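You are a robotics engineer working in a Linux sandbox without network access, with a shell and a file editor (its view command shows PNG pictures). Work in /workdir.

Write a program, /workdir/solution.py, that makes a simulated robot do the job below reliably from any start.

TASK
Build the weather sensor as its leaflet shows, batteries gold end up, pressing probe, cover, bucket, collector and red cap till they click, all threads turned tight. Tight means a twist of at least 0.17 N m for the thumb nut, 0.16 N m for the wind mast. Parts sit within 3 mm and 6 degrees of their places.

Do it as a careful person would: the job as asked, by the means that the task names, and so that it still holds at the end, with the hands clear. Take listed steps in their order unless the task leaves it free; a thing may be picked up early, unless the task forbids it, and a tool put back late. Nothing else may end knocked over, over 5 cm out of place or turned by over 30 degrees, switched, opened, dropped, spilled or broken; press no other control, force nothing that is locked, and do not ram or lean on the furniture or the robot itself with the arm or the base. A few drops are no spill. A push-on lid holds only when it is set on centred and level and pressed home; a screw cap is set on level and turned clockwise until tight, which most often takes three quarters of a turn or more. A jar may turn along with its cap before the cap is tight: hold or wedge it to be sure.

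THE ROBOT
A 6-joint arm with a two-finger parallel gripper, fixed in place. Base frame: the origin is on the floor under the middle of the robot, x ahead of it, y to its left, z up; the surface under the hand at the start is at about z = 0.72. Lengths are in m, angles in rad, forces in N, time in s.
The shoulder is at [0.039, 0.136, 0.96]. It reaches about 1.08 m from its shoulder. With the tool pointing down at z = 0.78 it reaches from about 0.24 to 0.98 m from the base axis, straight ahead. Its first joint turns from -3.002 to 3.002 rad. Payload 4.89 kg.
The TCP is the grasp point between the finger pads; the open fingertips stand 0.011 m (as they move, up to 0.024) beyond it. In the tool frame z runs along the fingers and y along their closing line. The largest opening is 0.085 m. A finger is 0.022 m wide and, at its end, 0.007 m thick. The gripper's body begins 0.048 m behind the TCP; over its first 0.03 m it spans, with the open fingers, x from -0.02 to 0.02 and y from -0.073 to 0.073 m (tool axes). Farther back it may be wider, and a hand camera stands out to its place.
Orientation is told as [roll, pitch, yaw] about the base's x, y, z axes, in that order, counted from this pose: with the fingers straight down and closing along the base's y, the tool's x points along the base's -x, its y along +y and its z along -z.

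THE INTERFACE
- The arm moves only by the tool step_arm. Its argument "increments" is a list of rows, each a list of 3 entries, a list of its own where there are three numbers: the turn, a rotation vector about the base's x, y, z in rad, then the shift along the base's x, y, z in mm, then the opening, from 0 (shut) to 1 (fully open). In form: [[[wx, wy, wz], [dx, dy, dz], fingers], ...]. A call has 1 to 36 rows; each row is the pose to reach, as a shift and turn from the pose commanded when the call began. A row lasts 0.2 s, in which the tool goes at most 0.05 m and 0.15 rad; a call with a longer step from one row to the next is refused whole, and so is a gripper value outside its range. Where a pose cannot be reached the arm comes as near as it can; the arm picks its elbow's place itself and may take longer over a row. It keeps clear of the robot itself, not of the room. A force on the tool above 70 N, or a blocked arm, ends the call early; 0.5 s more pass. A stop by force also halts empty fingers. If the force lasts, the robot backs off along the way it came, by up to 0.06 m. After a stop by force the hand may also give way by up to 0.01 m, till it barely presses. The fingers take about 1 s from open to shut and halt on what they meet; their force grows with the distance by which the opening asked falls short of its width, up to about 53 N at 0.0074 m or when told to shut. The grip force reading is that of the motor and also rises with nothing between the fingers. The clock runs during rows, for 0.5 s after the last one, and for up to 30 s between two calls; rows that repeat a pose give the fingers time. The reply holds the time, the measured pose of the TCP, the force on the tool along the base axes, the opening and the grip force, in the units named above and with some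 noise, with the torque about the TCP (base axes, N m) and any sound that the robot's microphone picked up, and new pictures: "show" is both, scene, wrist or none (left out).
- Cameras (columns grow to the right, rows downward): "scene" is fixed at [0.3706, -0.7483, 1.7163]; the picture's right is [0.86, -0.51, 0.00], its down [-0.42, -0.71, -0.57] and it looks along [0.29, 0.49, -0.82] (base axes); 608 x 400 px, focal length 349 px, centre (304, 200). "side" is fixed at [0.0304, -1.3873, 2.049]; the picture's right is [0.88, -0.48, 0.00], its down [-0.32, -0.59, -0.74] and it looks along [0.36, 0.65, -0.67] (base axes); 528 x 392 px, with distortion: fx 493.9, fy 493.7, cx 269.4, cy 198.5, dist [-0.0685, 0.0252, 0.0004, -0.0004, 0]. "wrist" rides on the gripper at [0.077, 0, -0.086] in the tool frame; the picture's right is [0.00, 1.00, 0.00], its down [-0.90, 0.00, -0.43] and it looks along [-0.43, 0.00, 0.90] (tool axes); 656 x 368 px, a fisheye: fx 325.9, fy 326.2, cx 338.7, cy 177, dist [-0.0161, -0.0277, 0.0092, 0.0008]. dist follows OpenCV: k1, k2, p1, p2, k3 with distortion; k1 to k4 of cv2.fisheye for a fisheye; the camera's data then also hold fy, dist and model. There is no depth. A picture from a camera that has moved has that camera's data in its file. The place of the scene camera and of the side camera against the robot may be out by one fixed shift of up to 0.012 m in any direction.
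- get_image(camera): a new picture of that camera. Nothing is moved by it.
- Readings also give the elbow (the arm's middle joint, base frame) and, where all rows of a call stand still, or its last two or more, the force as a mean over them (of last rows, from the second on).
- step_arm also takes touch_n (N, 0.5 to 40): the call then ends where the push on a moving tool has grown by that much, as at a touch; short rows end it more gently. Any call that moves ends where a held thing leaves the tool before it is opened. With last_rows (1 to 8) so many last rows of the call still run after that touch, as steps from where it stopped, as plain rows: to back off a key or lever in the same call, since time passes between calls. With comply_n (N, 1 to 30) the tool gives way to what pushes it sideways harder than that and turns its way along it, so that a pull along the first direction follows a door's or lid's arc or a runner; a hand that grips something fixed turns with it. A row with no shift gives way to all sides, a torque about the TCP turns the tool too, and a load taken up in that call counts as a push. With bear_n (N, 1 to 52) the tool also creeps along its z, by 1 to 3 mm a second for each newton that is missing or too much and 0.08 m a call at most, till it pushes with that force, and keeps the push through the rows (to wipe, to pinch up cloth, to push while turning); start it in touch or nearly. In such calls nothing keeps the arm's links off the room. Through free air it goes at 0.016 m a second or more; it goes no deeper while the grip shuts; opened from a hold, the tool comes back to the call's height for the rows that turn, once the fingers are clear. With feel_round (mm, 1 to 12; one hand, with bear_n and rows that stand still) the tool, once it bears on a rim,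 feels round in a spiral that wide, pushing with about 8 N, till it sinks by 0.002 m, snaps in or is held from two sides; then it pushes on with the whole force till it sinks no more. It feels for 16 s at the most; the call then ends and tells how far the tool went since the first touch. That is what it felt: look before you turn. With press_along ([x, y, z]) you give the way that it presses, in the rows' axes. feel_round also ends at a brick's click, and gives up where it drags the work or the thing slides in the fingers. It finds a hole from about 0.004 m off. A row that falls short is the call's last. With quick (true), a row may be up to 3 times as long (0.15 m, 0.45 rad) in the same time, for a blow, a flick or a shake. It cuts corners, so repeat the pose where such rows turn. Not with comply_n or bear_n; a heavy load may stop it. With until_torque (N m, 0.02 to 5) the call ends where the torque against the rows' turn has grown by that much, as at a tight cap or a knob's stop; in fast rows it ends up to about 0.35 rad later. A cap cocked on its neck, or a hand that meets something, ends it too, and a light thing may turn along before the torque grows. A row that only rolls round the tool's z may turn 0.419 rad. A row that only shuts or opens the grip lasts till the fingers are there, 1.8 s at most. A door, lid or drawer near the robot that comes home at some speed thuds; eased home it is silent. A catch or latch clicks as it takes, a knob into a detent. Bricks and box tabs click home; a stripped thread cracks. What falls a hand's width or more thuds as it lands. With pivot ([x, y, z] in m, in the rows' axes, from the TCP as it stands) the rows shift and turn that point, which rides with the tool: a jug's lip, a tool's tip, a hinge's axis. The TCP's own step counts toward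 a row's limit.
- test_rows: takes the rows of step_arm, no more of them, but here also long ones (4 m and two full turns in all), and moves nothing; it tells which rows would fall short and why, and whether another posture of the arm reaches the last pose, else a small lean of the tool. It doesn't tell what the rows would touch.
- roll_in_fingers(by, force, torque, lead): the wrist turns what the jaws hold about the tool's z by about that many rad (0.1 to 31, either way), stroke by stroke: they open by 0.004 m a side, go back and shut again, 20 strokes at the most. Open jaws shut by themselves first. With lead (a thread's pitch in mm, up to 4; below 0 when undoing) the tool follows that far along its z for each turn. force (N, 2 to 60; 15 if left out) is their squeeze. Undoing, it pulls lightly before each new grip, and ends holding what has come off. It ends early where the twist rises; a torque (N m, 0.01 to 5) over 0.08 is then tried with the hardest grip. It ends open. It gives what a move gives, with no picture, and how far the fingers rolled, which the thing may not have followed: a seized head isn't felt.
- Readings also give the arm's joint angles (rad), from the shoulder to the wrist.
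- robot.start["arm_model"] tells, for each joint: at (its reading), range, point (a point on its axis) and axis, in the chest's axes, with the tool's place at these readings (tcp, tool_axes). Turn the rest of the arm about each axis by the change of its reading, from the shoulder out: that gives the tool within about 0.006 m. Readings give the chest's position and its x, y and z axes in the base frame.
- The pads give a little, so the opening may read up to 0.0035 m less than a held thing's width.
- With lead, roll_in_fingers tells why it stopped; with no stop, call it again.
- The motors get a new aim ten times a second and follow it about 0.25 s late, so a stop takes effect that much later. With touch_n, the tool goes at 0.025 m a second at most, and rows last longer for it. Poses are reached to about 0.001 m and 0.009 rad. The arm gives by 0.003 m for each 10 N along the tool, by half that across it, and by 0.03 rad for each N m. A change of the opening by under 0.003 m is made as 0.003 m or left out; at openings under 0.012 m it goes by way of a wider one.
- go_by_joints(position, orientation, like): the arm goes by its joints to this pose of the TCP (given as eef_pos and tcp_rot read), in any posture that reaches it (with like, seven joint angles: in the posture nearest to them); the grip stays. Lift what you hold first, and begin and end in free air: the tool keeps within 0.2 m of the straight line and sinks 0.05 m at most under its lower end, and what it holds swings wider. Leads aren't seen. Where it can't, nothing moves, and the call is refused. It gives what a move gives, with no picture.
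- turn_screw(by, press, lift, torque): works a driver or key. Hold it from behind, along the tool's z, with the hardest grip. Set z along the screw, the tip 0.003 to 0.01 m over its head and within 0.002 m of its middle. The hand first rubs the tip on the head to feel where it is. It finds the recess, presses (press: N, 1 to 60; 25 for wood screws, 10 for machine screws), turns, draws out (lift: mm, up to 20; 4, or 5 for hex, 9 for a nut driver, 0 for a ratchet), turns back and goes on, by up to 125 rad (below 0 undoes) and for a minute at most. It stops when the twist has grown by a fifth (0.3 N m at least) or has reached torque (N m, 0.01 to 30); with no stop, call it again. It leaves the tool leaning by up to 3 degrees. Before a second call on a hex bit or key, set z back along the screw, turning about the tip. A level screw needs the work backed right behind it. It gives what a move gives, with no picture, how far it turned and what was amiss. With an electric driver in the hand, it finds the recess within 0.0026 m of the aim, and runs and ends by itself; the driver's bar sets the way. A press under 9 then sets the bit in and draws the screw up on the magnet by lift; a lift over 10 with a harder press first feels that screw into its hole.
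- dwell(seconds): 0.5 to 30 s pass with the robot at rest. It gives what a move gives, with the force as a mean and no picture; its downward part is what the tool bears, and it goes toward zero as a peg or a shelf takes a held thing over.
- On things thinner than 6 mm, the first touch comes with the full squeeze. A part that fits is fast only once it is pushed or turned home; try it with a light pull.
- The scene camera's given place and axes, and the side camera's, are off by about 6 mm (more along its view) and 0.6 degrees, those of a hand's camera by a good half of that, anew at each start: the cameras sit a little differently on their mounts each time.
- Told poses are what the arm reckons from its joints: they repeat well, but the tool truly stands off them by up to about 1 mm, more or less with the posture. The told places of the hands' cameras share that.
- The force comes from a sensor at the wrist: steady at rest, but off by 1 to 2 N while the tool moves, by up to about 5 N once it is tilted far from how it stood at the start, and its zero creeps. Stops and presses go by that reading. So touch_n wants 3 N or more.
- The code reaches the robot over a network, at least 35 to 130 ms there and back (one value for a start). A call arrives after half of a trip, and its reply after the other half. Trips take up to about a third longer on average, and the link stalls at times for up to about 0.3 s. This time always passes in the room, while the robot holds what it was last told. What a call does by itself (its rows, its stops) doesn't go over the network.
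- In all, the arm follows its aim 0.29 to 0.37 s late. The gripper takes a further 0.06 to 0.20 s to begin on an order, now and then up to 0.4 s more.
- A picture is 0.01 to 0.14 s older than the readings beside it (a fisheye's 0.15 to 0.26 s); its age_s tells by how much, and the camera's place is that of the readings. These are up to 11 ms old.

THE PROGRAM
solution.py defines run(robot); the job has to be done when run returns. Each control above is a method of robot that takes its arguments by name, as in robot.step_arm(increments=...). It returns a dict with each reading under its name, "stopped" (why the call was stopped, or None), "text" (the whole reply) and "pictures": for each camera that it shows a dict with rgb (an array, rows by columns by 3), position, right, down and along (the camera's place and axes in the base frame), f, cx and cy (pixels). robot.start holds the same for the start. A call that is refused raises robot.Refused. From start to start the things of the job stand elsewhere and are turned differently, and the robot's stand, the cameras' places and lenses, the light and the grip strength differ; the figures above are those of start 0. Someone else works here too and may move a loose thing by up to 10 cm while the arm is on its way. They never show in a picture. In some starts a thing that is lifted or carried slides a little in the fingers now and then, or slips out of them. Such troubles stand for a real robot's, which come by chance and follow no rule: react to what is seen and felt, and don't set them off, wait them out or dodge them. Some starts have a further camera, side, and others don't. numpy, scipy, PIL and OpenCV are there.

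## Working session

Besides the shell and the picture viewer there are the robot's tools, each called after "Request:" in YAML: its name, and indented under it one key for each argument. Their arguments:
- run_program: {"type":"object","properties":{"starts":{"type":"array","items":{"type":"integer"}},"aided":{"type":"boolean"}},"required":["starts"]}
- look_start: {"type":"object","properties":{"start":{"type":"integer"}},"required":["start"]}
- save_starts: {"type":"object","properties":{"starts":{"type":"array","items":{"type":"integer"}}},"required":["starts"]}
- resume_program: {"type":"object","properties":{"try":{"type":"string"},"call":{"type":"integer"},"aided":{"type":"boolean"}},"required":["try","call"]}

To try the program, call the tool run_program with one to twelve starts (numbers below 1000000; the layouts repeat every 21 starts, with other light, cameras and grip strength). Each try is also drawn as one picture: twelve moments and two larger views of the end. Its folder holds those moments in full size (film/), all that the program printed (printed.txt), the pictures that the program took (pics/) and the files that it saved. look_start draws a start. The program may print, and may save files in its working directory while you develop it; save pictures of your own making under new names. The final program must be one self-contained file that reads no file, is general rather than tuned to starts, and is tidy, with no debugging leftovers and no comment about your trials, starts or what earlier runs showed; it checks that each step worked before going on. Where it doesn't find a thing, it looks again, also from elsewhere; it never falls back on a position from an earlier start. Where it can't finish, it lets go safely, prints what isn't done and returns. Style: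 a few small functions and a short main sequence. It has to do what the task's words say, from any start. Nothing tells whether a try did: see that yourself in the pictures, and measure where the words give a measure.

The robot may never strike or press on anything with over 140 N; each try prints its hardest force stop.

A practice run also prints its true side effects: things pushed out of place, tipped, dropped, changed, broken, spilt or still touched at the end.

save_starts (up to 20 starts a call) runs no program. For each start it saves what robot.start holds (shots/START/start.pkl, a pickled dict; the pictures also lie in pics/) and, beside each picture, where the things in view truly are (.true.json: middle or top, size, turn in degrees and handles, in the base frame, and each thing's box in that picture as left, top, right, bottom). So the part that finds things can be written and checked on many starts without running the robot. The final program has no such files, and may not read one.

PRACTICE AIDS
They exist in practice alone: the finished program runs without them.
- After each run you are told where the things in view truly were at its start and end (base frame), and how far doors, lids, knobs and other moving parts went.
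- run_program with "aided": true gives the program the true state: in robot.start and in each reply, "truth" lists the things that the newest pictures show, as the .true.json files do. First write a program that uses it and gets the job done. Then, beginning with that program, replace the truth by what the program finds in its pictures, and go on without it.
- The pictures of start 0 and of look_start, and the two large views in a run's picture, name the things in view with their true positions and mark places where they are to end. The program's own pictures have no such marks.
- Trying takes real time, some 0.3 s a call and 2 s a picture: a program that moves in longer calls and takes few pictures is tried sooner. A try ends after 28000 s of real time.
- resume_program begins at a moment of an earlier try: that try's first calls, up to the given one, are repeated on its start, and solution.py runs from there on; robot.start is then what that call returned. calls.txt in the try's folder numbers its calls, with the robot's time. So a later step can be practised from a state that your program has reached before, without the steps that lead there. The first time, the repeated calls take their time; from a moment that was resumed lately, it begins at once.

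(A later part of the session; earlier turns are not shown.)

```bash
cd /workdir && cat src/d_camera.py src/e_find.py
```

```text
# ---------------------------------------------------------------- measuring by outlines

PALETTE = dict(wood=(128, 90, 56), white=(200, 192, 177), grey=(100, 100, 97), black=(37, 35, 32),
               green=(42, 72, 36), yellow=(190, 150, 42), red=(130, 42, 30), blue=(48, 92, 135),
               navy=(41, 45, 64), hole=(20, 18, 16), mixed=(140, 114, 84), shade=(58, 42, 28),
               bronze=(96, 78, 50), gold=(185, 155, 80))
CONTRAST = np.array([[0.2, 0.2, 0.2], [0.7, -0.7, 0], [0, 0.7, -0.7]], np.float32)
ON_TABLE = np.array([20 * MM, 20 * MM, 0, 0, 0, 20 * DEG])
PROPPED = np.array([10 * MM] * 3 + [15 * DEG] * 3)
CAUGHT = np.array([2 * MM, 2 * MM, 6 * MM, 3 * DEG, 3 * DEG, 10 * DEG])
IN_FINGERS = np.array([3 * MM, 1 * MM, 2 * MM, 0.3 * DEG, 4 * DEG, 4 * DEG])
MOUNTING = np.array([3 * MM] * 3 + [0.4 * DEG] * 3)


def camera_pose(picture):
    pose = shift(picture['position'])
    pose[:3, :3] = Rotation.from_matrix(np.c_[picture['right'], picture['down'], picture['along']]).as_matrix()
    return pose


class View:
    """A picture of the wrist camera, with the hand that hides a part of it."""

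    mount = None  # The camera's pose in the tool frame, the same for all views.

    def __init__(self, reading, tool):
        self.picture = picture = reading['pictures']['wrist']
        self.focal, self.centre = np.array([picture['f'], picture['fy']]), np.array([picture['cx'], picture['cy']])
        self.tool = tool
        self.hand = hand(tool, reading['opening'], slice(5))
        self.contrast = picture['rgb'].astype(np.float32) @ CONTRAST.T

    @property
    def pose(self):
        return self.tool @ View.mount

    def bend(self, angle):
        return np.polyval([*self.picture['dist'][::-1], 1], angle * angle)

    def pixels(self, points, pose=None):
        local = carry(inverse(self.pose if pose is None else pose), points)
        off_axis = np.hypot(local[..., 0], local[..., 1]) + 1e-12
        angle = np.minimum(np.arctan2(off_axis, local[..., 2]), 1.4)
        return local[..., :2] * (angle * self.bend(angle) / off_axis)[..., None] * self.focal + self.centre

    def rays(self, pixels):
        flat = (pixels - self.centre) / self.focal
        angle = length(flat)
        for _ in range(5):
            angle = length(flat) / self.bend(angle)
        return np.c_[unit(flat) * np.sin(angle)[:, None], np.cos(angle)] @ self.pose[:3, :3].T

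    def shows(self, pixels):
        size = np.array(self.contrast.shape[1::-1])
        return np.all((pixels > 4) & (pixels < size - 5), -1) & (length((pixels - self.centre) / self.focal) < 0.9)

    def pieces_at(self, pixels, bodies):
        """The number, the colour and the distance of the piece that each pixel should show."""
        bodies = [*bodies, self.hand]
        number, depth = first_hit(self.pose[:3, 3], self.rays(pixels), bodies)
        return number, np.array([piece.colour for body in bodies for piece in body.pieces] + ['wood'])[number], depth

    def patch(self, body):
        """Pixels spread over the box around a body, and how many of the picture's each stands for."""
        spots = self.pixels(body.points)
        stride = 1 + int(np.ptp(spots, axis=0).max() / 40)
        (left, top), (right, bottom) = np.int32([spots.min(0), spots.max(0) + 1])
        pixels = np.mgrid[left:right:stride, top:bottom:stride].reshape(2, -1).T
        return pixels[self.shows(pixels)], stride ** 2


def silhouette(view, corners):
    """Points on the outline of a convex piece, their pixels, and the outward normals there."""
    sight = corners - view.pose[:3, 3]
    along = unit(sight.mean(0))
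    across = unit(np.cross(along, [0.3, 0.5, 0.8]))
    flat = sight @ np.c_[across, np.cross(along, across)] / (sight @ along)[:, None]
    ring = cv2.convexHull((1000 * flat).astype(np.float32), returnPoints=False).ravel()
    ring = np.r_[ring, ring[0]]
    walked = np.r_[0, np.cumsum(length(np.diff(unit(sight[ring]), axis=0)))] * view.focal[0]
    stops = np.arange(1.0, walked[-1], 2.5)
    points, ahead = (np.transpose([np.interp(stops + extra, walked, axis) for axis in corners[ring].T])
                     for extra in (0, 0.01))
    pixels = view.pixels(points)
    return points, pixels, unit(view.pixels(ahead) - pixels)[:, ::-1] * (1, -1)


def outline(view, body, others):
    """The visible outline of a body: points, pixels, normals and the step in colour across it."""
    parts = [silhouette(view, corners) for corners in body.corners]
    own = np.concatenate([np.full(len(part[0]), number) for number, part in enumerate(parts)])
    points, pixels, normals = (np.vstack(column) for column in zip(*parts))
    (number, inside, _), (_, outside, _), (_, beyond, _) = (
        view.pieces_at(pixels + out * normals, [body, *others]) for out in (-0.4, 0.4, 2.5))
    keep = ((number == own) & (inside != outside) & (outside == beyond) & (inside != 'mixed')
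            & (outside != 'hand') & view.shows(pixels))
    step = np.array([np.subtract(PALETTE[a], PALETTE[b]) for a, b in zip(inside[keep], outside[keep])])
    return points[keep], pixels[keep], normals[keep], unit(step.reshape(-1, 3) @ CONTRAST.T)


def edge_offsets(view, pixels, normals, steps, reach):
    """How far along each normal the picture has its edge (nan where it has none)."""
    way = np.arange(-reach - 2, reach + 2.01, 0.5)
    at = (pixels[:, None] + way[:, None] * normals[:, None]).astype(np.float32)
    profile = np.einsum('nsc,nc->ns', cv2.remap(view.contrast, at, None, cv2.INTER_LINEAR), steps)
    drop, way = profile[:, :-5] + profile[:, 1:-4] - profile[:, 4:-1] - profile[:, 5:], way[:-5] + 1.25
    best = np.argmax((drop * np.exp(-0.5 * (way / reach) ** 2))[:, 1:-1], 1) + 1
    before, peak, after = (drop[np.arange(len(best)), best + k] for k in (-1, 0, 1))
    offset = way[best] + 0.25 * (after - before) / np.maximum(2 * peak - before - after, 1e-6)
    return np.where(peak >= np.maximum(np.maximum(before, after), 8), offset, np.nan)


def fit(body, views, others, play=ON_TABLE, frame=None, reaches=(10, 7, 4, 2, 2), mounting=0 * MOUNTING):
    """Moves a body till its outline lies on the pictures' edges; returns it and the share that does.

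    play is how far it may be off along and about the axes of frame; mounting the same for the camera.
    """
    frame = shift(body.middle) if frame is None else frame
    spread, first, mount = np.r_[play, mounting], body.pose, View.mount
    free, state = np.flatnonzero(spread), np.zeros(12)

    def placed(state):
        steps = (state * spread).reshape(2, 6)
        return frame @ nudge(np.eye(4), steps[0]) @ inverse(frame) @ first, mount @ nudge(np.eye(4), steps[1])

    def misses(state):
        pose, camera = placed(state)
        return np.concatenate([np.sum((view.pixels(carry(pose, points), view.tool @ camera) - edges) * normals, 1)
                               for view, points, edges, normals in found])

    for reach in reaches:
        found = []
        for view in views:
            points, pixels, normals, steps = outline(view, body, others)
            if len(points):
                edges = pixels + edge_offsets(view, pixels, normals, steps, reach)[:, None] * normals
                found.append((view, carry(inverse(placed(state)[0]), points), edges, normals))
        if not found:
            return body, 0.0
        miss = misses(state)
        seen = np.isfinite(miss)
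        slopes = np.array([(misses(state + 1e-3 * np.eye(12)[i]) - miss)[seen] / 1e-3 for i in free])
        change = np.zeros(len(free))
        for _ in range(8):
            weights = 1 / (1 + ((miss[seen] + change @ slopes) / (0.25 * reach)) ** 2) ** 2
            change = -np.linalg.solve((slopes * weights) @ slopes.T + np.eye(len(free)),
                                      (slopes * weights) @ miss[seen] + state[free])
        state[free] += change
        pose, View.mount = placed(state)
        spin = 0 if body.kind in PERIODS else gap(pose, first)[3:] @ pose[:3, 2]
        body = body.at(pose @ turn(spin * Z))
    return body, np.sum(abs(misses(state)) < 1) / (len(miss) + 10)


# ---------------------------------------------------------------- finding things on the table

ALIKE = dict(hole='black', bronze='mixed', gold='mixed')
HUES = [colour for colour in PALETTE if colour not in ALIKE]
HUE_OF = {colour: ALIKE.get(colour, colour) for colour in PALETTE}
SHADED = {('white', 'grey'): 0.7, ('grey', 'black'): 0.4, ('green', 'black'): 0.2, ('black', 'shade'): 0.7,
          ('mixed', 'grey'): 1.0, ('mixed', 'white'): 0.5, ('wood', 'shade'): 0.4, ('wood', 'mixed'): 0.3}
SURE, LIKELY = 0.95, 0.3
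CELL, VOXEL = 3 * MM, 4 * MM
GRID = np.stack(np.meshgrid(np.arange(-0.2, 1.35, CELL), np.arange(-1.1, 1.1, CELL)), -1)

# The ways that a part can lie besides upright, as turns in degrees about its x and y.
SIDE_REST, UPSIDE_DOWN = (0, 90), (180, 0)
RESTS = dict(probe=[SIDE_REST], plate=[UPSIDE_DOWN], roof=[UPSIDE_DOWN], nut=[SIDE_REST, UPSIDE_DOWN],
             battery=[SIDE_REST], cover=[(90, 0), SIDE_REST, UPSIDE_DOWN], bucket=[(90, 0)],
             collector=[SIDE_REST], mast=[(0, 91.8)], rotor=[UPSIDE_DOWN], cap=[SIDE_REST])


def merit_of(match):
    return match[0]


def tones(rgb):
    """Red against green, green against blue, and brightness, all as logarithms."""
    return np.log(np.float32(rgb) + 8) @ np.float32([[1, 0, 1 / 3], [-1, 1, 1 / 3], [0, -1, 1 / 3]])


def hue_table(colours):
    """A row for each of the colours that marks its hue."""
    return np.array([HUE_OF.get(colour, colour) for colour in colours], str)[:, None] == HUES


def colour_shares(views):
    """How likely each pixel of each view shows each hue. The table's wood sets the white balance."""
    pictures = [tones(cv2.GaussianBlur(view.picture['rgb'], (3, 3), 0)) for view in views]
    samples = np.reshape([picture[::4, ::4] for picture in pictures], (-1, 3))
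    samples = samples[samples[:, 2] > np.median(samples[:, 2]) - 0.6]
    warmth = samples[:, :2].sum(1)
    wood = np.median(samples[warmth > np.percentile(warmth, 88)], 0)
    for _ in range(3):
        wood = np.median(samples[length((samples - wood)[:, :2]) < 0.15], 0)
    hues = tones([PALETTE[hue] for hue in HUES]) - tones(PALETTE['wood'])
    shading = np.float32([[SHADED.get((hue, seen), hue == seen) for hue in HUES] for seen in HUES])
    for picture in pictures:
        picture -= wood
        wooden = np.float32(length(picture[..., :2]) < 0.15)
        light, weight = (cv2.blur(layer, (91, 91)) for layer in (picture[..., 2] * wooden, wooden))
        picture[..., 2] -= light / (weight + 0.02)
        likely = (1 + (((picture[:, :, None] - hues) / np.float32([0.12, 0.15, 0.3])) ** 2).sum(-1) / 4) ** -4
        yield likely / likely.sum(-1, keepdims=True) @ shading


def clear_sight(view):
    """The pixels of a view that the hand leaves free."""
    height, width = view.contrast.shape[:2]
    pixels = np.stack(np.meshgrid(np.arange(width), np.arange(height)), -1)[2::4, 2::4]
    free = view.shows(pixels) & (view.pieces_at(pixels.reshape(-1, 2), [])[0] < 0).reshape(pixels.shape[:2])
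    return cv2.resize(cv2.erode(np.float32(free), None), (width, height))


def laid(body, spot, level):
    """A body moved so that it rests on the table with its middle over a spot."""
    return body.at(shift(*spot - body.middle[:2], level - body.points[:, 2].min()) @ body.pose)


def attitudes(models, level):
    """Things in every way that they may lie around the base's axis, each with its rest and its heading."""
    for model in models:
        for rest in [(0, 0), *RESTS.get(model.kind, [])]:
            period = PERIODS.get(model.kind, 1) if rest in ((0, 0), UPSIDE_DOWN) else 360
            for yaw in range(0, period, 5 if np.ptp(model.points, axis=0).max() > 0.15 else 15):
                body = model.at(turn(yaw * DEG * Z) @ turn(np.r_[rest, 0] * DEG))
                yield ((model.kind, rest), yaw), laid(body, np.zeros(2), level)


def templates(body):
    """The height at which a body is best told by its colours, and a filter for each patch of one hue."""
    low, high = body.core[:, 2]
    half = int(abs(body.points[:, :2]).max() / CELL) + 5
    drawing = np.zeros((2 * half + 1, 2 * half + 1), np.uint8)
    for piece, corners in zip(body.pieces, body.corners):
        hue = HUE_OF[piece.colour]
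        if hue != 'mixed' and corners[:, 2].min() < (high + low) / 2 + 8 * MM and corners[:, 2].max() > low:
            hull = cv2.convexHull(np.int32(16 * (corners[:, :2] / CELL + half)))
            cv2.fillConvexPoly(drawing, hull, 1 + HUES.index(hue), shift=4)
    inside = np.uint8(drawing > 0)
    ring = cv2.dilate(inside, None, iterations=3) - cv2.dilate(inside, None)
    filters = []
    for hue in range(len(HUES)):
        count, labels = cv2.connectedComponents(np.uint8(drawing == 1 + hue))
        filters += [(hue, patch / patch.sum() - 0.6 * ring / ring.sum())
                    for label in range(1, count) if (patch := labels == label).sum() > 0.19 * inside.sum()]
    return (low + high) / 2, filters


def varied(peaks, labels):
    """The numbers of the best attitudes: a few of each rest, and at most two of about the same heading."""
    chosen = []
    for number in np.argsort(-peaks)[:np.sum(peaks > 0.6 * peaks.max())]:
        rest, yaw = labels[number]
        turns = [abs((labels[i][1] - yaw + 180) % 360 - 180) for i in chosen if labels[i][0] == rest]
        if len(turns) < 6 and sum(degrees < 40 for degrees in turns) < 2:
            chosen.append(number)
    return chosen


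def hollowness(views, body, others):
    """How sharply the light falls off inside the rim of a cover's open end: 0 to 1, or 0.5 if none shows."""
    falls = []
    for view in views if body.kind == 'cover' else ():
        _, pixels, normals = silhouette(view, body.corners[1])
        inner, outer = (np.int32(pixels + out * normals + 0.5) for out in (-4, 2.5))
        seen = np.all([(view.pieces_at(spots, [body, *others])[0] == number) & view.shows(spots)
                       for spots, number in ((inner, 1), (outer, 0))], axis=0)
        if seen.mean() > 0.5 and cv2.contourArea(np.float32(pixels)) > 1500:
            inside, rim = (view.contrast[spots[seen, 1], spots[seen, 0], 0] for spots in (inner, outer))
            falls.append(np.percentile(1 - inside / (rim + 1), 80))
    return max(falls, default=0.5)


class Survey:
    """Views of the table from several sides, laid over each other."""

    def __init__(self, views, level, edge=None):
        if not views:
            raise Trouble('the camera cannot get a view')
        self.views, self.level, self.layers = views, level, {}
        self.shares = [np.uint8(255 * np.dstack([shares, np.ones_like(shares[..., 0])]) * clear_sight(view)[..., None])
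                       for view, shares in zip(views, colour_shares(views))]
        self.edge = self.table_edge() if edge is None else edge

    def layer(self, height):
        """For each hue, the share (of 255) of the views that show it at each spot of a level plane."""
        step = round((height - self.level) / (6 * MM))
        if step not in self.layers:
            points = np.dstack([GRID, np.full(GRID.shape[:2], self.level + step * 6 * MM)])
            total = 0
            for view, shares in zip(self.views, self.shares):
                weight = np.float32(np.sum((points - view.pose[:3, 3]) ** 2, -1, keepdims=True) ** -2)
                total += weight * cv2.remap(shares, np.float32(view.pixels(points)), None, cv2.INTER_LINEAR)
            self.layers[step] = np.moveaxis(np.uint8(255 * total[..., :-1] / (total[..., -1:] + 255)), -1, 0).copy()
        return self.layers[step]

    def table_edge(self):
        wood = cv2.morphologyEx(np.uint8(self.layer(self.level)[0] > 150), cv2.MORPH_OPEN, np.ones((9, 9)))
        _, labels, stats, _ = cv2.connectedComponentsWithStats(wood)
        areas = stats[1:, cv2.CC_STAT_AREA]
        large = np.isin(labels, 1 + np.flatnonzero(areas > 0.15 * areas.max()))
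        return cv2.convexHull(np.float32(GRID[large]))[:, 0]

    def best_views(self, body, others):
        """The views that show most of a body's outline."""
        near = sorted(self.views, key=lambda view: length(view.pose[:3, 3] - body.middle))[:12]
        near = [view for view in near if view.shows(view.pixels(body.points)).any()]
        return sorted(near, key=lambda view: -len(outline(view, body, others)[0]))[:5]

    def agreement(self, body, others):
        """How much better the colours in the views are explained with a body than without it."""
        gain, count = 0, 20
        for view, shares in zip(self.views, self.shares):
            if view.shows(view.pixels(body.points)).any():
                pixels, weight = view.patch(body)
                (number, colours, _), without = view.pieces_at(pixels, [body, *others]), view.pieces_at(pixels, others)[1]
                own = (number >= 0) & (number < len(body.pieces))
                seen = shares[pixels[own, 1], pixels[own, 0], :-1] / 255 * weight
                for sign, names in ((1, colours[own]), (-1, without[own])):
                    gain += sign * np.sum(seen * hue_table(names))
                count += own.sum() * weight
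        return gain / count

    def matches(self, models, count, known):
        """The likeliest things like the models besides the known ones, as (merit, body), the best first."""
        labels, bodies = zip(*attitudes(models, self.level))
        free = 1 - cv2.dilate(covered([corners for body in known for corners in body.corners]), None, iterations=3)
        scores = np.empty((len(bodies), *free.shape), np.float16)
        for score, (height, filters) in zip(scores, map(templates, bodies)):
            score[:] = np.min([cv2.filter2D(self.layer(height)[hue] * free / 255, -1, kernel)
                               for hue, kernel in filters], 0)
        best = scores.max(0) * cv2.erode(covered([self.edge]), None, iterations=3)
        found, sure = [], []
        while len(sure) < count and len(found) < count + 5 and best.max() > 0.05:
            near = (length(GRID - GRID.reshape(-1, 2)[best.argmax()]) < 0.03) & (best > 0)
            peaks, spots = scores[:, near].max(1), GRID[near][scores[:, near].argmax(1)]
            leads = [laid(bodies[i], spots[i], self.level) for i in varied(peaks, labels)]
            found.append(max((self.verify(lead, known + sure) for lead in leads), key=merit_of))
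            sure = [body for merit, body in found if merit > SURE]
            best *= 1 - cv2.dilate(covered([found[-1][1].points, leads[0].points]), None, iterations=3)
        return sorted(found, key=merit_of, reverse=True)

    def traces(self, colours, points, known):
        """How much better the views are explained if one of the colours is at each point: -1 to 1."""
        total = 0
        for view, shares in zip(self.views, self.shares):
            shares = shares[1::3, 1::3, :-1] / 255
            pixels = np.argwhere(np.ones(shares.shape[:2]))[:, ::-1] * 3 + 1
            _, expected, depth = view.pieces_at(pixels, known)
            seen = shares.reshape(len(pixels), -1)
            gain = (seen * hue_table(colours).any(0)).max(1) - (seen * hue_table(expected)).sum(1)
            column, row = np.clip(np.int32(view.pixels(points) / 3), 0, np.array(shares.shape[1::-1]) - 1).T
            number = row * shares.shape[1] + column
            total += gain[number] * (depth[number] > length(points - view.pose[:3, 3]))
        return total / len(self.views)

    def propped(self, model, around, known):
        """The best match, as (merit, body), for a part that lies on or against others at any tilt, near a point."""
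        random = np.random.default_rng(0)
        pieces = [piece for piece in model.pieces if piece.colour not in ALIKE and piece.colour != 'mixed']
        samples = np.array([piece.middle + random.uniform(0.5, 0.9) * (random.choice(piece.points) - piece.middle)
                            for piece in random.choice(pieces, 60, p=unit([p.volume ** 0.25 for p in pieces]) ** 2)])
        space = np.moveaxis(np.mgrid[-32:33, -32:33, -2:56], 0, -1) * VOXEL + (*around[:2], self.level)
        traces = self.traces([piece.colour for piece in pieces], space.reshape(-1, 3), known).reshape(space.shape[:3])
        traces[:, :, :2] = -1
        middle, size = samples.mean(0), samples.std(0).mean()
        centres = np.argsort(-gaussian_filter(traces.clip(0) ** 3, size / VOXEL), axis=None)[:1000]
        leads = []
        for rotation in Rotation.random(1500, random):
            offsets = np.int32(np.rint(rotation.apply(samples - middle) / VOXEL)) @ traces.strides // traces.itemsize
            scores = traces.take(centres[:, None] + offsets, mode='clip').mean(1)
            centre = space.reshape(-1, 3)[centres[scores.argmax()]]
            leads.append((scores.max(), model.at(shift(centre) @ turn(rotation.as_rotvec()) @ shift(-middle))))
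        for count in (30, 8, 4):
            leads = [self.settle(body, known, PROPPED) for _, body in sorted(leads, key=merit_of, reverse=True)[:count]]
        return max((match for match in leads if -5 * MM < clearance([match[1]], known) < 5 * MM),
                   key=merit_of, default=(0, None))

    def settle(self, body, known, play=ON_TABLE):
        """Fits a body to the views; returns its merit and the fitted body."""
        others = [other for other in known if clearance([body], [other], 0.15) < 0.15]
        body, share = fit(body, self.best_views(body, others), others, play, reaches=(7, 4, 2))
        return share + self.agreement(body, others), body

    def verify(self, body, known):
        """Settles a loose body. It has little merit where it overlaps others or is off the table."""
        merit, body = self.settle(body, known)
        overlaps = bool(known) and clearance([body], known) < -5 * MM
        return merit - overlaps - (depth_within(self.edge, body.middle[None, :2])[0] < 0), body


def covered(groups):
    """The spots of the grid that lie under the convex hull of any group of corners."""
    mask = np.zeros(GRID.shape[:2], np.float32)
    for corners in groups:
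        cv2.fillConvexPoly(mask, cv2.convexHull(np.int32(np.rint((corners[:, :2] - GRID[0, 0]) / CELL))), 1)
    return mask
```

```bash
cd /workdir && cat src/f_plan.py
```

```text
# ---------------------------------------------------------------- planning moves and grasps

class Hold(NamedTuple):
    """A place to pinch an upright part (mm), and the ways (degrees) that the jaws may face there."""
    height: float
    width: float
    yaws: tuple = tuple(range(0, 360, 15))
    out: float = 0.0
    mounts: bool = True


class Grasp(NamedTuple):
    tool: np.ndarray
    hold: Hold
    yaw: int
    opening: float = 0.0


ACROSS, LENGTHWISE = (0, 180), (90, 270)
HOLDS = {
    'probe': [Hold(27, 15.9)], 'plate': [Hold(9, 56.2, ACROSS)], 'roof': [Hold(9, 56.2, ACROSS)],
    'nut': [Hold(11, 25)], 'battery': [Hold(42, 14)],
    'cover': [Hold(40, 73.4, LENGTHWISE), Hold(40, 33.6, ACROSS, mounts=False),
              Hold(22, 73.4, LENGTHWISE, mounts=False), Hold(22, 33.6, ACROSS, mounts=False)],
    'bucket': [Hold(20, 22, ACROSS), Hold(15, 52, LENGTHWISE, mounts=False)],
    'collector': [Hold(80, 4, out=41), Hold(80, 4, out=-41)], 'guard': [Hold(20, 14)],
    'mast': [Hold(149, 11.8), Hold(70, 22, mounts=False)],
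    'vane': [Hold(20, 21.8, ACROSS)], 'rotor': [Hold(37, 21.2)], 'cap': [Hold(11, 17.6)],
}
STAND = thing('stand')
LEANS = (0, -15, 15, -30, 30, -40, 40, -45, 45, -52, 52, -58, 58)


class Cell:
    """The arm, the loose things, the bracket with its mounted parts, and the held part (in the tool frame)."""

    def __init__(self, robot):
        self.arm = Arm(robot)
        View.mount = inverse(self.arm.pose) @ camera_pose(robot.start['pictures']['wrist'])
        self.level, self.edge, self.rounds = 0.72, None, 0
        self.loose, self.built, self.barred = [], [], []
        self.held = self.grasp = self.source = None

    @property
    def things(self):
        return [STAND, *self.built, *self.loose]

    @property
    def bracket(self):
        return self.built[0]

    def others(self, body):
        return [other for other in self.things if other is not body]

    def replace(self, old, *new):
        self.loose = [body for body in self.loose if body is not old] + list(new)

    def move_bracket(self, pose):
        change = pose @ inverse(self.bracket.pose)
        self.built = [body.at(change @ body.pose) for body in self.built]

    def is_on_table(self, body):
        return depth_within(self.edge, body.points[:, :2]).min() > 0.01


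def robot_at(joints, width):
    """The fingers, and the rest of the robot."""
    *links, tool = frames(joints)
    rest = [Body('arm', pieces, pose) for pieces, pose in zip(LINKS, links)]
    return [hand(tool, width, slice(2))], [hand(tool, width, slice(2, None)), *rest]


def room_at(cell, tool, width, obstacles, part=None):
    """The room that the robot has at a pose where the fingers may touch the table and a part."""
    joints = joints_for(tool, 0.05)
    if joints is None or any((length(gap(tool, pose).reshape(2, 3)) < (0.012, 0.2)).all() for pose in cell.barred):
        return -1.0
    fingers, rest = robot_at(joints, width)
    table = thing('table', shift(0, 0, cell.level))
    return min(clearance(fingers, obstacles), clearance(rest, [*obstacles, table] + ([part] if part else [])))


def route(cell, goal):
    """Tool poses, a row apart, that lead to the goal through free air."""
    obstacles = [*cell.things, thing('table', shift(0, 0, cell.level))]
    widths = np.linspace(cell.arm.width, cell.arm.width if cell.held else cell.arm.asked, 3)

    @cache
    def room(joints):
        fingers, rest = robot_at(joints, widths[0])
        tool = fingers[0].pose
        riding = [cell.held.at(tool @ cell.held.pose)] if cell.held else [hand(tool, width) for width in widths[1:]]
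        return clearance(fingers + rest + riding, obstacles, 0.025)

    @cache
    def is_free(start, end, share):
        least = min(room(start), room(end))
        needed = min(share * least, least - MM)
        way = np.linspace(start, end, 3 * len(sweep(start, end)) + 1)[1:-1]
        return all(room(tuple(joints)) >= needed for joints in way)

    def exits(joints):
        tool = frames(joints)[3]
        inward = unit((SHOULDER - tool[:3, 3]) * (1, 1, 0))
        ways = [joints_for(shift(up * Z + back * inward) @ tool) for up, back in
                ((0.04, 0), (0.1, 0), (0.06, 0.06), (0.16, 0.03), (0.1, -0.08), (0.16, 0.14), (0.27, 0.1), (0.3, 0.25))]
        ways += [(joints[0], 0, 1.5, 1.5, np.pi / 2, joints[5])]
        ways += [np.r_[0.8 * way[0], way[1:]] for way in ways[:5] if way is not None and abs(way[0]) > 1.4]
        return [tuple(way) for way in [joints, *ways] if way is not None and room(tuple(way)) > 0.018]

    def span(way):
        return sum(abs(np.diff(way, axis=0) * (5, 4, 3, 2, 2, 1)).max(1) + 0.01 * length(np.diff(way, axis=0)))

    start, end = joints_for(cell.arm.aim), tuple(joints_for(goal))
    start = tuple(cell.arm.joints if start is None else start)
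    ways = sorted(((start, a, b, end) for a in exits(start) for b in exits(end)), key=span)
    for share, way in product((0.85, 0.4), ways):
        legs = [(a, b) for a, b in zip(way, way[1:]) if a != b]
        if all(is_free(a, b, share) for a, b in legs):
            return [frames(joints)[3] for a, b in legs for joints in sweep(a, b) + [b]]
    raise Trouble('no free way for the arm')


def track(cell, start, end, radius):
    """Corners of a line over the table that keeps a load off other things and off the edge where it can."""
    heights = np.zeros(GRID.shape[:2], np.float32)
    for corners in (corners for body in cell.built + cell.loose for corners in body.corners):
        heights = np.maximum(heights, covered([corners]) * float(corners[:, 2].max() - cell.level))
    heights = cv2.dilate(heights, cv2.getStructuringElement(cv2.MORPH_ELLIPSE, (2 * int(radius / CELL) + 7,) * 2))
    inset = CELL * cv2.distanceTransform(np.uint8(covered([cell.edge])), cv2.DIST_L2, 3)
    handy = abs(length(GRID - SHOULDER[:2]) - 0.6) < 0.26
    risk = 1 + 3 * (heights > 0) + 60 * heights + 12 * np.clip(1 - inset / 0.09, 0, 1) + 10 * ~handy
    spots = np.vstack([start, end, GRID[::12, ::12][(handy & (inset > 0))[::12, ::12]]])
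    legs, costs = spots - spots[:, None], 0
    for share in np.linspace(0.02, 0.98, 25):
        column, row = np.int32((spots[:, None] + share * legs - GRID[0, 0]) / CELL).transpose(2, 0, 1)
        costs += risk[row, column] * length(legs) / 25
    following, corners = dijkstra(costs + 0.03, indices=1, return_predecessors=True)[1], [0]
    while corners[-1] != 1:
        corners.append(following[corners[-1]])
    return spots[corners]


def low_route(cell, goal):
    """Tool poses that carry the held part to the goal as low as things allow, so that it cannot fall far."""
    arm, table = cell.arm, thing('table', shift(0, 0, cell.level))

    def load(tool):
        return cell.held.at(tool @ cell.held.pose)

    def has_room(tool, margin):
        joints = joints_for(tool)
        return joints is not None and clearance([*sum(robot_at(joints, arm.width), []), load(tool)],
                                                [*cell.things, table]) >= margin

    def lowest(joints, spot):
        tool = frames(joints)[3]
        tool = laid(load(tool), spot, cell.level).pose @ inverse(cell.held.pose)
        return next((pose for height in np.arange(0.016, 0.4, 0.008) if has_room(pose := raised(tool, height), 0.015)),
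                    None)

    first, last = load(arm.aim), load(goal)
    corners = track(cell, first.middle[:2], last.middle[:2], length((first.points - first.middle)[:, :2]).max())
    walked = np.r_[0, np.cumsum(length(np.diff(corners, axis=0)))]
    count = max(int(walked[-1] / 0.012), 2 * len(sweep(arm.joints, joints_for(goal)))) + 2
    spots = np.transpose([np.interp(np.linspace(0, walked[-1], count), walked, axis) for axis in corners.T])
    poses = [arm.aim, *map(lowest, np.linspace(arm.joints, joints_for(goal), count)[1:-1], spots[1:-1]), goal]
    if any(pose is None for pose in poses):
        return None
    needed, apart = np.array([pose[2, 3] for pose in poses]), abs(np.arange(count) - np.arange(count)[:, None])
    heights = np.max(needed - 0.03 * np.maximum(apart - 1, 0), axis=1)
    poses = [raised(pose, height - pose[2, 3]) for pose, height in zip(poses, heights)]
    poses = paced([arm.aim, *poses, goal], 0.025)
    return poses if all(has_room(pose, 4 * MM) for pose in poses[1:]) else None


@cache
def stable_ups(kind):
    """The directions, in a part's own axes, that point up when it rests."""
    return [Z] + [(turn(np.r_[rest, 0] * DEG) @ turn(spin * DEG * Z))[2, :3] for rest in RESTS.get(kind, [])
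                  for spin in range(0, 360, PERIODS.get(kind, 15) if rest != UPSIDE_DOWN else 360)]


def at_rest(cell, part):
    """A part as it would lie on the bare table."""
    up = max((part.pose[:3, :3] @ up for up in stable_ups(part.kind)), key=lambda up: up[2])
    return laid(part.at(plumb(up) @ part.pose), part.middle[:2], cell.level)


def is_flat(cell, part):
    return abs(at_rest(cell, part).points - part.points).max() < 3 * MM


def standoff(part, tool):
    """How far back the hand waits so that it is clear of the part and sees it."""
    return max(0.05, 0.04 - carry(inverse(tool), part.points)[:, 2].min())


def pinches(cell, part, slant):
    """The grasps with fairly level jaws that are within reach and at most slant degrees off the part's axis."""
    for hold in HOLDS[part.kind]:
        width = hold.width * MM
        for yaw in hold.yaws:
            place = part.pose @ turn(yaw * DEG * Z) @ shift(0, hold.out * MM, hold.height * MM)
            jaws = place[:3, 1]
            if abs(jaws[2]) < (0.5 if part.kind in PERIODS or abs(place[2, 2]) > 0.8 else 0.14):
                frame = shift(place[:3, 3]) @ turn(np.arctan2(-jaws[0], jaws[1]) * Z) @ turn(np.arcsin(jaws[2]) * X)
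                for lean in LEANS:
                    tool = backed(frame @ turn(lean * DEG * Y) @ DOWN, tip(width) - 8 * MM)
                    if angle_between(-tool[:3, 2], place[:3, 2]) < (slant + 0.1) * DEG:
                        lowest = min(hand(tool, opening, slice(2)).points[:, 2].min() for opening in (width, width + 0.02))
                        tool = raised(tool, max(0, cell.level + 1.2 * MM - lowest))
                        if joints_for(tool) is not None:
                            yield Grasp(tool, hold, yaw)


def snug(grasp):
    """An opening that is just clear of the part."""
    return min((grasp.hold.width + 8) * MM, FULL_OPENING)


def awkwardness(grasp):
    joints = joints_for(grasp.tool)
    return 6 * angle_between(-grasp.tool[:3, 2], Z) + 0.25 * abs(joints[5]) + 5 * max(0, 0.4 - joints[2])


def grasps(cell, part, obstacles, slant=180):
    """The pinches for which the arm has room, the best first."""
    options = sorted(pinches(cell, part, slant), key=awkwardness)
    fits = [(20, 5 * MM, 0), (8, 1.5 * MM, 0)] + [(8, 0.5 * MM, 4 * MM)] * (not is_flat(cell, part))
    for (slack, margin, shallow), grasp in product(fits, options):
        grasp, opening = grasp._replace(tool=backed(grasp.tool, shallow)), min((grasp.hold.width + slack) * MM, FULL_OPENING)
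        if all(room_at(cell, backed(grasp.tool, back), opening, obstacles, part) > margin
               for back in np.linspace(0, standoff(part, grasp.tool), 3)):
            yield grasp._replace(opening=opening)


def mounting_ways(cell, seated):
    """The grasps from straight above that leave the most room and a free view with a part on its seat."""
    def merit(grasp):
        room = room_at(cell, raised(grasp.tool, 3 * MM), snug(grasp), cell.things)
        sight = Body('sight', [Piece('air', (grasp.tool @ View.mount)[:3, 3] / MM, seated.points / MM)], shift(0.03 * Z))
        return min(room, 10 * MM) - 2 * MM * awkwardness(grasp) - 6 * MM * (clearance([sight], cell.built) < 0)

    ways = [(merit(grasp), grasp) for grasp in pinches(cell, seated, 5) if grasp.hold.mounts]
    ways.sort(key=lambda way: -way[0])
    return [grasp for score, grasp in ways if score > ways[0][0] - 2 * MM]


def mounting_grasps(cell, part, obstacles, ways):
    """The grasps on a part that suit one of the mounting ways, and the part's turn on its seat then."""
    for grasp, way in ((grasp, way) for grasp in grasps(cell, part, obstacles, 8) for way in ways):
        if way.hold == grasp.hold and (way.yaw - grasp.yaw) % PERIODS.get(part.kind, 15) == 0:
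            yield grasp, turn((way.yaw - grasp.yaw) * DEG * Z)


def roomy_spots(cell, part, obstacles):
    """Places on the table, well within reach, that have room around them and make for short ways."""
    spots = np.mgrid[0:1:0.02, -0.9:0.9:0.02].reshape(2, -1).T
    margins = np.min([depth_within(cell.edge, spots)]
                     + [-depth_within(body.points[:, :2], spots) for body in obstacles], axis=0)
    ways = length(spots - part.middle[:2]) + length(spots - cell.bracket.middle[:2])
    scores = (np.minimum(margins, 0.09) - 0.04 * ways
              - 0.5 * np.maximum(abs(length(spots - SHOULDER[:2]) - 0.62) - 0.18, 0))
    scores[margins < 0.035] = -np.inf
    for _ in range(16):
        if np.isfinite(scores.max()):
            spot = spots[np.argmax(scores)]
            scores[length(spots - spot) < 0.06] = -np.inf
            yield spot


def rests_from(part, grasp):
    """The part turned in the ways that it can be set down from a grasp.

    A part that cannot lie on its side is turned over by setting it on its edge, past the point of balance.
    """
    back, jaws = (part.pose[:3, :3].T @ grasp.tool[:3, axis] * sign for axis, sign in ((2, -1), (1, 1)))
    ups = [up for up in stable_ups(part.kind) if angle_between(up, back) < 59 * DEG and abs(up @ jaws) < 0.13]
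    if not any(up[2] > -0.5 for up in ups) and angle_between(Z, back) < 130 * DEG:
        ups += [carry(turn(unit(np.cross(back, Z)) * lean * DEG), back) for lean in (62, 57, 52)]
    return [part.at(plumb(part.pose[:3, :3] @ up) @ part.pose) for up in ups]


def set_downs(cell, attitude, relative, grasp, obstacles, spots):
    """A part as it could be set down at the spots by a tool that is posed relative to it."""
    start = joints_for(grasp.tool)
    for spot in spots:
        options = [laid(attitude.at(turn(yaw * DEG * Z) @ attitude.pose), spot, cell.level) for yaw in range(0, 360, 20)]
        reached = [(placed, joints) for placed in options if (joints := joints_for(placed.pose @ relative)) is not None]
        for placed, _ in sorted(reached, key=lambda option: length(option[1] - start)):
            tool = placed.pose @ relative
            ways = (tool, raised(tool, 0.03), backed(tool, standoff(placed, tool)))
            if (clearance([placed], obstacles) > 0.015 and cell.is_on_table(placed)
                    and all(room_at(cell, way, grasp.opening, obstacles, placed) > 6 * MM for way in ways)):
                yield placed


def is_handy(cell, obstacles, ways, part):
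    """Whether a part that rests like this can be mounted, or else be turned further towards upright."""
    tilt = angle_between(part.pose[:3, 2], Z) / DEG
    if tilt < 5:
        return any(mounting_grasps(cell, part, obstacles, ways))
    return tilt < 78 or any(grasps(cell, part, obstacles, 46 if tilt < 100 else 129))


def regrasp_plan(cell, part, suits):
    """A grasp, and a place that suits to set the part down, as upright as can be; or None."""
    def tilt_left(option):
        return round(angle_between(option[1].pose[:3, 2], Z) / (10 * DEG))

    obstacles = cell.others(part)
    spots = list(roomy_spots(cell, part, obstacles))
    options = [(grasp, attitude) for grasp in grasps(cell, part, obstacles) for attitude in rests_from(part, grasp)]
    for _, group in groupby(sorted(options, key=tilt_left), key=tilt_left):
        for grasp, attitude in islice(group, 8):
            relative = inverse(part.pose) @ grasp.tool
            for placed in islice(set_downs(cell, attitude, relative, grasp, obstacles, spots), 40):
                if suits(placed):
                    return grasp, placed
    return None


def drag_plan(cell, part, obstacles):
    """A pose for the shut fingertips on top of a part, and a shift that brings the part into reach; or None."""
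    top = np.r_[part.core.mean(0)[:2], part.core[1, 2]]
    tools = [fingertips_on(top, heading, lean) for lean in (30, 20, 36, 42, 50, 58, 10)
             for heading in sorted(range(-90, 91, 10), key=abs)]
    tools = [tool for tool in tools
             if all(room_at(cell, backed(tool, back), 0, obstacles, part) > 4 * MM for back in (0, 0.06))]
    if not tools:
        return None
    inward, tight = unit((SHOULDER - top) * (1, 1, 0)), min(clearance([part], obstacles), 4 * MM) - 0.5 * MM
    for distance, bearing in product((0.04, 0.07, 0.11, 0.16), sorted(range(-150, 181, 30), key=abs)):
        moves = [shift(share * distance * carry(turn(bearing * DEG * Z), inward)) for share in np.linspace(0.1, 1, 10)]
        end = part.at(moves[-1] @ part.pose)
        if (cell.is_on_table(end) and clearance([end], obstacles) > 0.01
                and all(clearance([part.at(move @ part.pose)], obstacles) > tight for move in moves)
                and all(any(grasps(cell, at_rest(cell, end.at(nudge(end.pose, np.r_[0, 0, 0, yaw * DEG * Z]))),
                                   obstacles)) for yaw in (-10, 10))):
            for tool in tools:
                if all(room_at(cell, move @ tool, 0, obstacles) > 4 * MM for move in moves):
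                    return tool, moves[-1]
    return None


def clearing_plan(cell, part):
    """Another part that bars the way to this one, with a grasp and a better place for it; or None."""
    def is_aside(placed):
        return clearance([placed], [part, *robot], 0.06) >= 0.06

    for other in sorted(cell.loose, key=lambda body: length(body.middle - part.middle)):
        if other is not part and other.kind in HOLDS:
            rest = [body for body in cell.others(part) if body is not other]
            if access := next(grasps(cell, part, rest), None) or drag_plan(cell, part, rest):
                robot = sum(robot_at(joints_for(access[0]), FULL_OPENING), [])
                if plan := regrasp_plan(cell, other, is_aside):
                    return other, *plan
    return None


def facing(target, distance, heading, lean):
    """The tool pointed at a target: heading degrees off the way from the robot, leaning that way."""
    bearing = np.arctan2(*(target - SHOULDER)[1::-1]) + heading * DEG
    return backed(shift(target) @ turn(bearing * Z) @ turn(-lean * DEG * Y) @ DOWN, distance)


def fingertips_on(point, heading, lean):
    """The tool with the lower edge of its shut fingertips on a point."""
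    return facing(point, tip(0), heading, lean) @ shift(-11 * MM * X)
```

```bash
cd /workdir && cat src/g_look.py src/h_handle.py
```

```text
# ---------------------------------------------------------------- looking around

OVERHEAD = 0.38
# Kinds that look alike are searched together, so that the better match wins at each place.
SEARCH_ORDER = [group.split('/') for group in
                'leaflet collector plate/roof mast cover rotor guard vane bucket probe nut cap battery block'.split()]


def run_through(cell, poses, **options):
    stop = cell.arm.follow(poses, **options)
    if stop:
        raise Trouble(stop)


def travel(cell, goal, width=None):
    """Goes to a pose through free air."""
    if width is not None:
        cell.arm.asked = width
    if joints_for(goal) is None:
        raise Trouble('a place is out of reach')
    run_through(cell, cell.held and low_route(cell, goal) or route(cell, goal))


def look(cell):
    cell.arm.follow([cell.arm.aim], show='wrist')
    return View(cell.arm.reading, cell.arm.pose)


def tour(cell, stations):
    """Pictures from those tool poses that the open hand can get to."""
    for tool in stations:
        if room_at(cell, tool, FULL_OPENING, cell.things) > 0.015:
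            with suppress(Trouble):
                travel(cell, tool, FULL_OPENING)
                yield look(cell)


def overview(cell):
    """Pictures of the whole table from high above, from other places each time."""
    skew, cell.rounds = 9 * np.sin(2.0 * cell.rounds), cell.rounds + 1
    arcs = ((0.43, 14, np.linspace(77, -77, 8)), (0.70, 0, np.linspace(-90, 90, 10)))
    centre = shift(*SHOULDER[:2], cell.level + OVERHEAD)
    return list(tour(cell, [centre @ turn((bearing + skew) * DEG * Z) @ shift(radius * X) @ turn(lean * DEG * Y) @ DOWN
                            for radius, lean, bearings in arcs for bearing in bearings]))


def find_bracket(cell, survey):
    """Finds the bracket, with all that is mounted on it."""
    model = thing('bracket')
    if cell.built:
        back = inverse(cell.bracket.pose)
        model = Body('bracket', [Piece(piece.colour, carry(back, corners) / MM) for body in cell.built
                                 for piece, corners in zip(body.pieces, body.corners)], np.eye(4))
    matches = survey.matches([model], 1, []) + [survey.verify(model.at(old.pose), []) for old in cell.built[:1]]
    merit, bracket = max(matches, key=merit_of, default=(0, None))
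    if merit < SURE:
        raise Trouble('the bracket is not to be seen')
    cell.built = cell.built or [model]
    cell.move_bracket(bracket.pose)


def calibrate(cell, views):
    """Finds the bracket, and measures on it how the camera sits on the hand and how high the table is."""
    survey = Survey(views, cell.level)
    find_bracket(cell, survey)
    cell.loose = [body for _, body in survey.matches([thing('leaflet')], 1, cell.built)[:1]]
    ends = carry(cell.bracket.pose, np.array([(-0.12, 0, 0.04), (0.12, 0, 0.04)]))
    sides = ((-100, 0), (0, 0), (0, 35), (90, 35), (100, 0))
    views = views + list(tour(cell, [facing(end, 0.17, heading * way, lean)
                                     for end, way in zip(ends, (1, -1)) for heading, lean in sides]))
    bracket, _ = fit(cell.bracket, views, cell.loose, ON_TABLE + np.r_[3 * MM * Z, 0, 0, 0], mounting=MOUNTING)
    cell.move_bracket(bracket.pose)
    cell.level, cell.edge = bracket.pose[2, 3], survey.edge


def take_stock(cell, survey, kinds):
    """Finds the loose things of the given kinds. Clear matches come first, as they explain others away."""
    cell.loose = []
    for needed, group in product((SURE, LIKELY), SEARCH_ORDER):
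        count = sum(kind in group for kind in kinds) - sum(body.kind in group for body in cell.loose)
        if count:
            matches = survey.matches([thing(kind) for kind in group if kind in kinds], count, cell.built + cell.loose)
            cell.loose += [body for merit, body in matches[:count] if merit > needed]


def close_views(cell, part):
    """Pictures of a part from up to four sides; of a lying part, two of them face its ends."""
    heading = (np.arctan2(*part.pose[1::-1, 2]) - np.arctan2(*(part.middle - SHOULDER)[1::-1])) / DEG
    heading *= abs(part.pose[2, 2]) < 0.8
    distance = 0.08 + 0.5 * np.ptp(part.points, axis=0).max()
    return [view for side in range(0, 360, 90) for view in islice(tour(cell, [
        facing(part.middle, distance, heading + side + aside, lean)
        for lean, aside in product((30, 10, 45, -10, 58), (0, 30, -30, 55, -55))]), 1)]


def reversals(part):
    """The part with its two ends swapped, if it can lie like that."""
    lying, middle = abs(part.pose[2, 2]) < 0.8, part.core.mean(0)
    if lying or UPSIDE_DOWN in RESTS.get(part.kind, []):
        yield part.at(shift(middle) @ turn(np.pi * (Z if lying else part.pose[:3, 0])) @ shift(-middle) @ part.pose)


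def inspect(cell, part):
    """Looks closely at a part and settles how it lies; returns it."""
    views, others = close_views(cell, part), cell.others(part)
    survey = Survey(views, cell.level, cell.edge)
    leads = [part] + [body for _, body in survey.matches([thing(part.kind)], 1, others)[:1]]
    leads += [other for lead in leads for other in reversals(lead)]
    merit, seen = max((survey.verify(lead, others) for lead in leads),
                      key=lambda match: match[0] + hollowness(views, match[1], others))
    if merit < 0.7 or clearance([seen], others) < 8 * MM:
        tilted = survey.propped(thing(part.kind), (part if merit < LIKELY else seen).middle, others)
        if tilted[0] > max(merit + 0.2, 0.6):
            merit, seen = tilted
    if merit < LIKELY:
        raise Trouble(f'the {part.kind} is not where it was')
    cell.replace(part, seen)
    return seen


def seek(cell, kind, spots):
    """Looks closely for a missing part around one spot after the other, and once more where it shows."""
    for spot in spots:
        with suppress(Trouble):
            return inspect(cell, inspect(cell, laid(thing(kind), spot[:2], cell.level)))


# ---------------------------------------------------------------- handling parts

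def is_holding(cell):
    return cell.held is not None and -4 * MM < cell.arm.width - cell.grasp.hold.width * MM < 3 * MM


def check_grip(cell):
    if not is_holding(cell):
        raise Trouble(f'the {cell.held.kind} is not properly in the fingers')


def measure_held(cell, view):
    """Measures how the part sits in the fingers now. It is taken to have slid only where that clearly shows."""
    check_grip(cell)
    part = cell.held.at(view.tool @ cell.held.pose)
    kept, kept_share = fit(part, [view], cell.things, 0.1 * IN_FINGERS, view.tool, reaches=(2, 2))
    options = [(max(kept_share, 0.23), kept)]
    for sag, doubt in ((0, 0.12), (4, 0.32), (8, 0.32), (12, 0.32)):
        slid, share = fit(part.at(raised(part.pose, -sag * MM)), [view], cell.things, IN_FINGERS, view.tool)
        options.append((share - doubt, slid))
    _, part = max(options, key=merit_of)
    cell.held = part.at(inverse(view.tool) @ part.pose)
    return part


def approach(cell, part, tool, opening):
    """Goes near a part and looks at it once more; returns the part and the tool pose, both corrected."""
    travel(cell, backed(tool, standoff(part, tool)), opening)
    seen, share = fit(part, [look(cell)], cell.others(part))
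    if share < 0.3:
        raise Trouble(f'the {part.kind} is not where it was')
    cell.replace(part, seen)
    return seen, seen.pose @ inverse(part.pose) @ tool


def close_in(cell, part, tool, near, far):
    """Feels for a part from near to far. If the tool falls short of its pose, that pose counts as barred."""
    arm = cell.arm
    arm.line(near, 0.02)
    stop = arm.line(far, 4 * MM, touch_n=5)
    if stop in HINDRANCES or gap(arm.pose, tool)[:3] @ unit(gap(near, far)[:3]) > 4 * MM:
        cell.barred.append(tool)
        raise Trouble(f'the fingers cannot get at the {part.kind}')


def seize(cell, part, grasp):
    arm = cell.arm
    part, tool = approach(cell, part, grasp.tool, grasp.opening)
    close_in(cell, part, tool, backed(tool, 0.025), tool)
    arm.grip(0)
    cell.replace(part)
    view = look(cell)
    part, _ = fit(part, [view], cell.things, 0.15 * ON_TABLE, reaches=(6, 4, 2, 2))
    cell.held, cell.grasp, cell.source = part.at(inverse(view.tool) @ part.pose), grasp, None
    check_grip(cell)


def pick(cell, part, grasp):
    seize(cell, part, grasp)
    cell.source = cell.held.at(cell.arm.pose @ cell.held.pose)
    lifts = [backed(cell.arm.aim, 0.022)] + [raised(cell.arm.aim, height) for height in np.arange(0.02, 0.2, 0.02)]
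    clear = (tool for tool in lifts if clearance([cell.held.at(tool @ cell.held.pose)], cell.things) > 0)
    run_through(cell, paced([cell.arm.aim, next(clear, lifts[0])], 0.012))


def release(cell, part, opening):
    """Lets go of a part that stands, and backs off."""
    arm = cell.arm
    arm.grip(opening)
    cell.held = None
    arm.line(backed(arm.aim, standoff(part, arm.aim)), 0.02)


def set_down(cell, placed):
    arm = cell.arm
    travel(cell, raised(placed.pose, 0.018) @ inverse(cell.held.pose))
    measure_held(cell, look(cell))
    tool = placed.pose @ inverse(cell.held.pose)
    run_through(cell, paced([arm.aim, raised(tool, 8 * MM)], 0.01))
    arm.line(raised(tool, -4 * MM), 2 * MM, touch_n=3)
    check_grip(cell)
    release(cell, placed, cell.grasp.opening)
    cell.loose.append(placed)
    return placed


def relocate(cell, part, grasp, placed):
    """Moves a part to another place on the table; returns it as it is seen there."""
    pick(cell, part, grasp)
    return inspect(cell, set_down(cell, placed))


def drag(cell, part, tool, move):
    """Presses lightly on top of a part and slides it over the table."""
    arm = cell.arm
    part, tool = approach(cell, part, tool, 0.04)
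    arm.grip(0)
    close_in(cell, part, tool, raised(tool, 8 * MM), raised(tool, -0.012))
    arm.follow([arm.aim] * 3 + paced([arm.aim, move @ arm.aim], 5 * MM), bear_n=9, press_along=[0, 0, -1])
    arm.note(arm.reading)
    moved = part.at(shift(gap(tool, arm.aim)[:3] * (1, 1, 0)) @ part.pose)
    cell.replace(part, moved)
    arm.line(backed(raised(arm.aim, 0.015), 0.05), 0.02)
    return moved


def fetch(cell, seated):
    """Gets a part into the fingers so that it can be mounted; returns its turn on the seat."""
    ways = mounting_ways(cell, seated)
    parts = [body for body in cell.loose if body.kind == seated.kind]
    if not parts:
        raise Trouble(f'no {seated.kind} is to be seen')
    part = min(parts, key=lambda body: (clearance([body], cell.built) > 3 * MM,
                                        not any(mounting_grasps(cell, body, cell.others(body), ways)),
                                        length(body.middle - seated.middle)))
    if not part.upright:
        part = inspect(cell, part)
    for _ in range(8):
        for grasp, twist in mounting_grasps(cell, part, cell.others(part), ways):
            pick(cell, part, grasp)
            return twist
        if plan := regrasp_plan(cell, part, partial(is_handy, cell, cell.others(part), ways)):
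            part = relocate(cell, part, *plan)
        elif plan := drag_plan(cell, part, cell.others(part)):
            part = inspect(cell, drag(cell, part, *plan))
        elif plan := clearing_plan(cell, part):
            relocate(cell, *plan)
        else:
            break
    raise Trouble(f'the {part.kind} cannot be taken')
```

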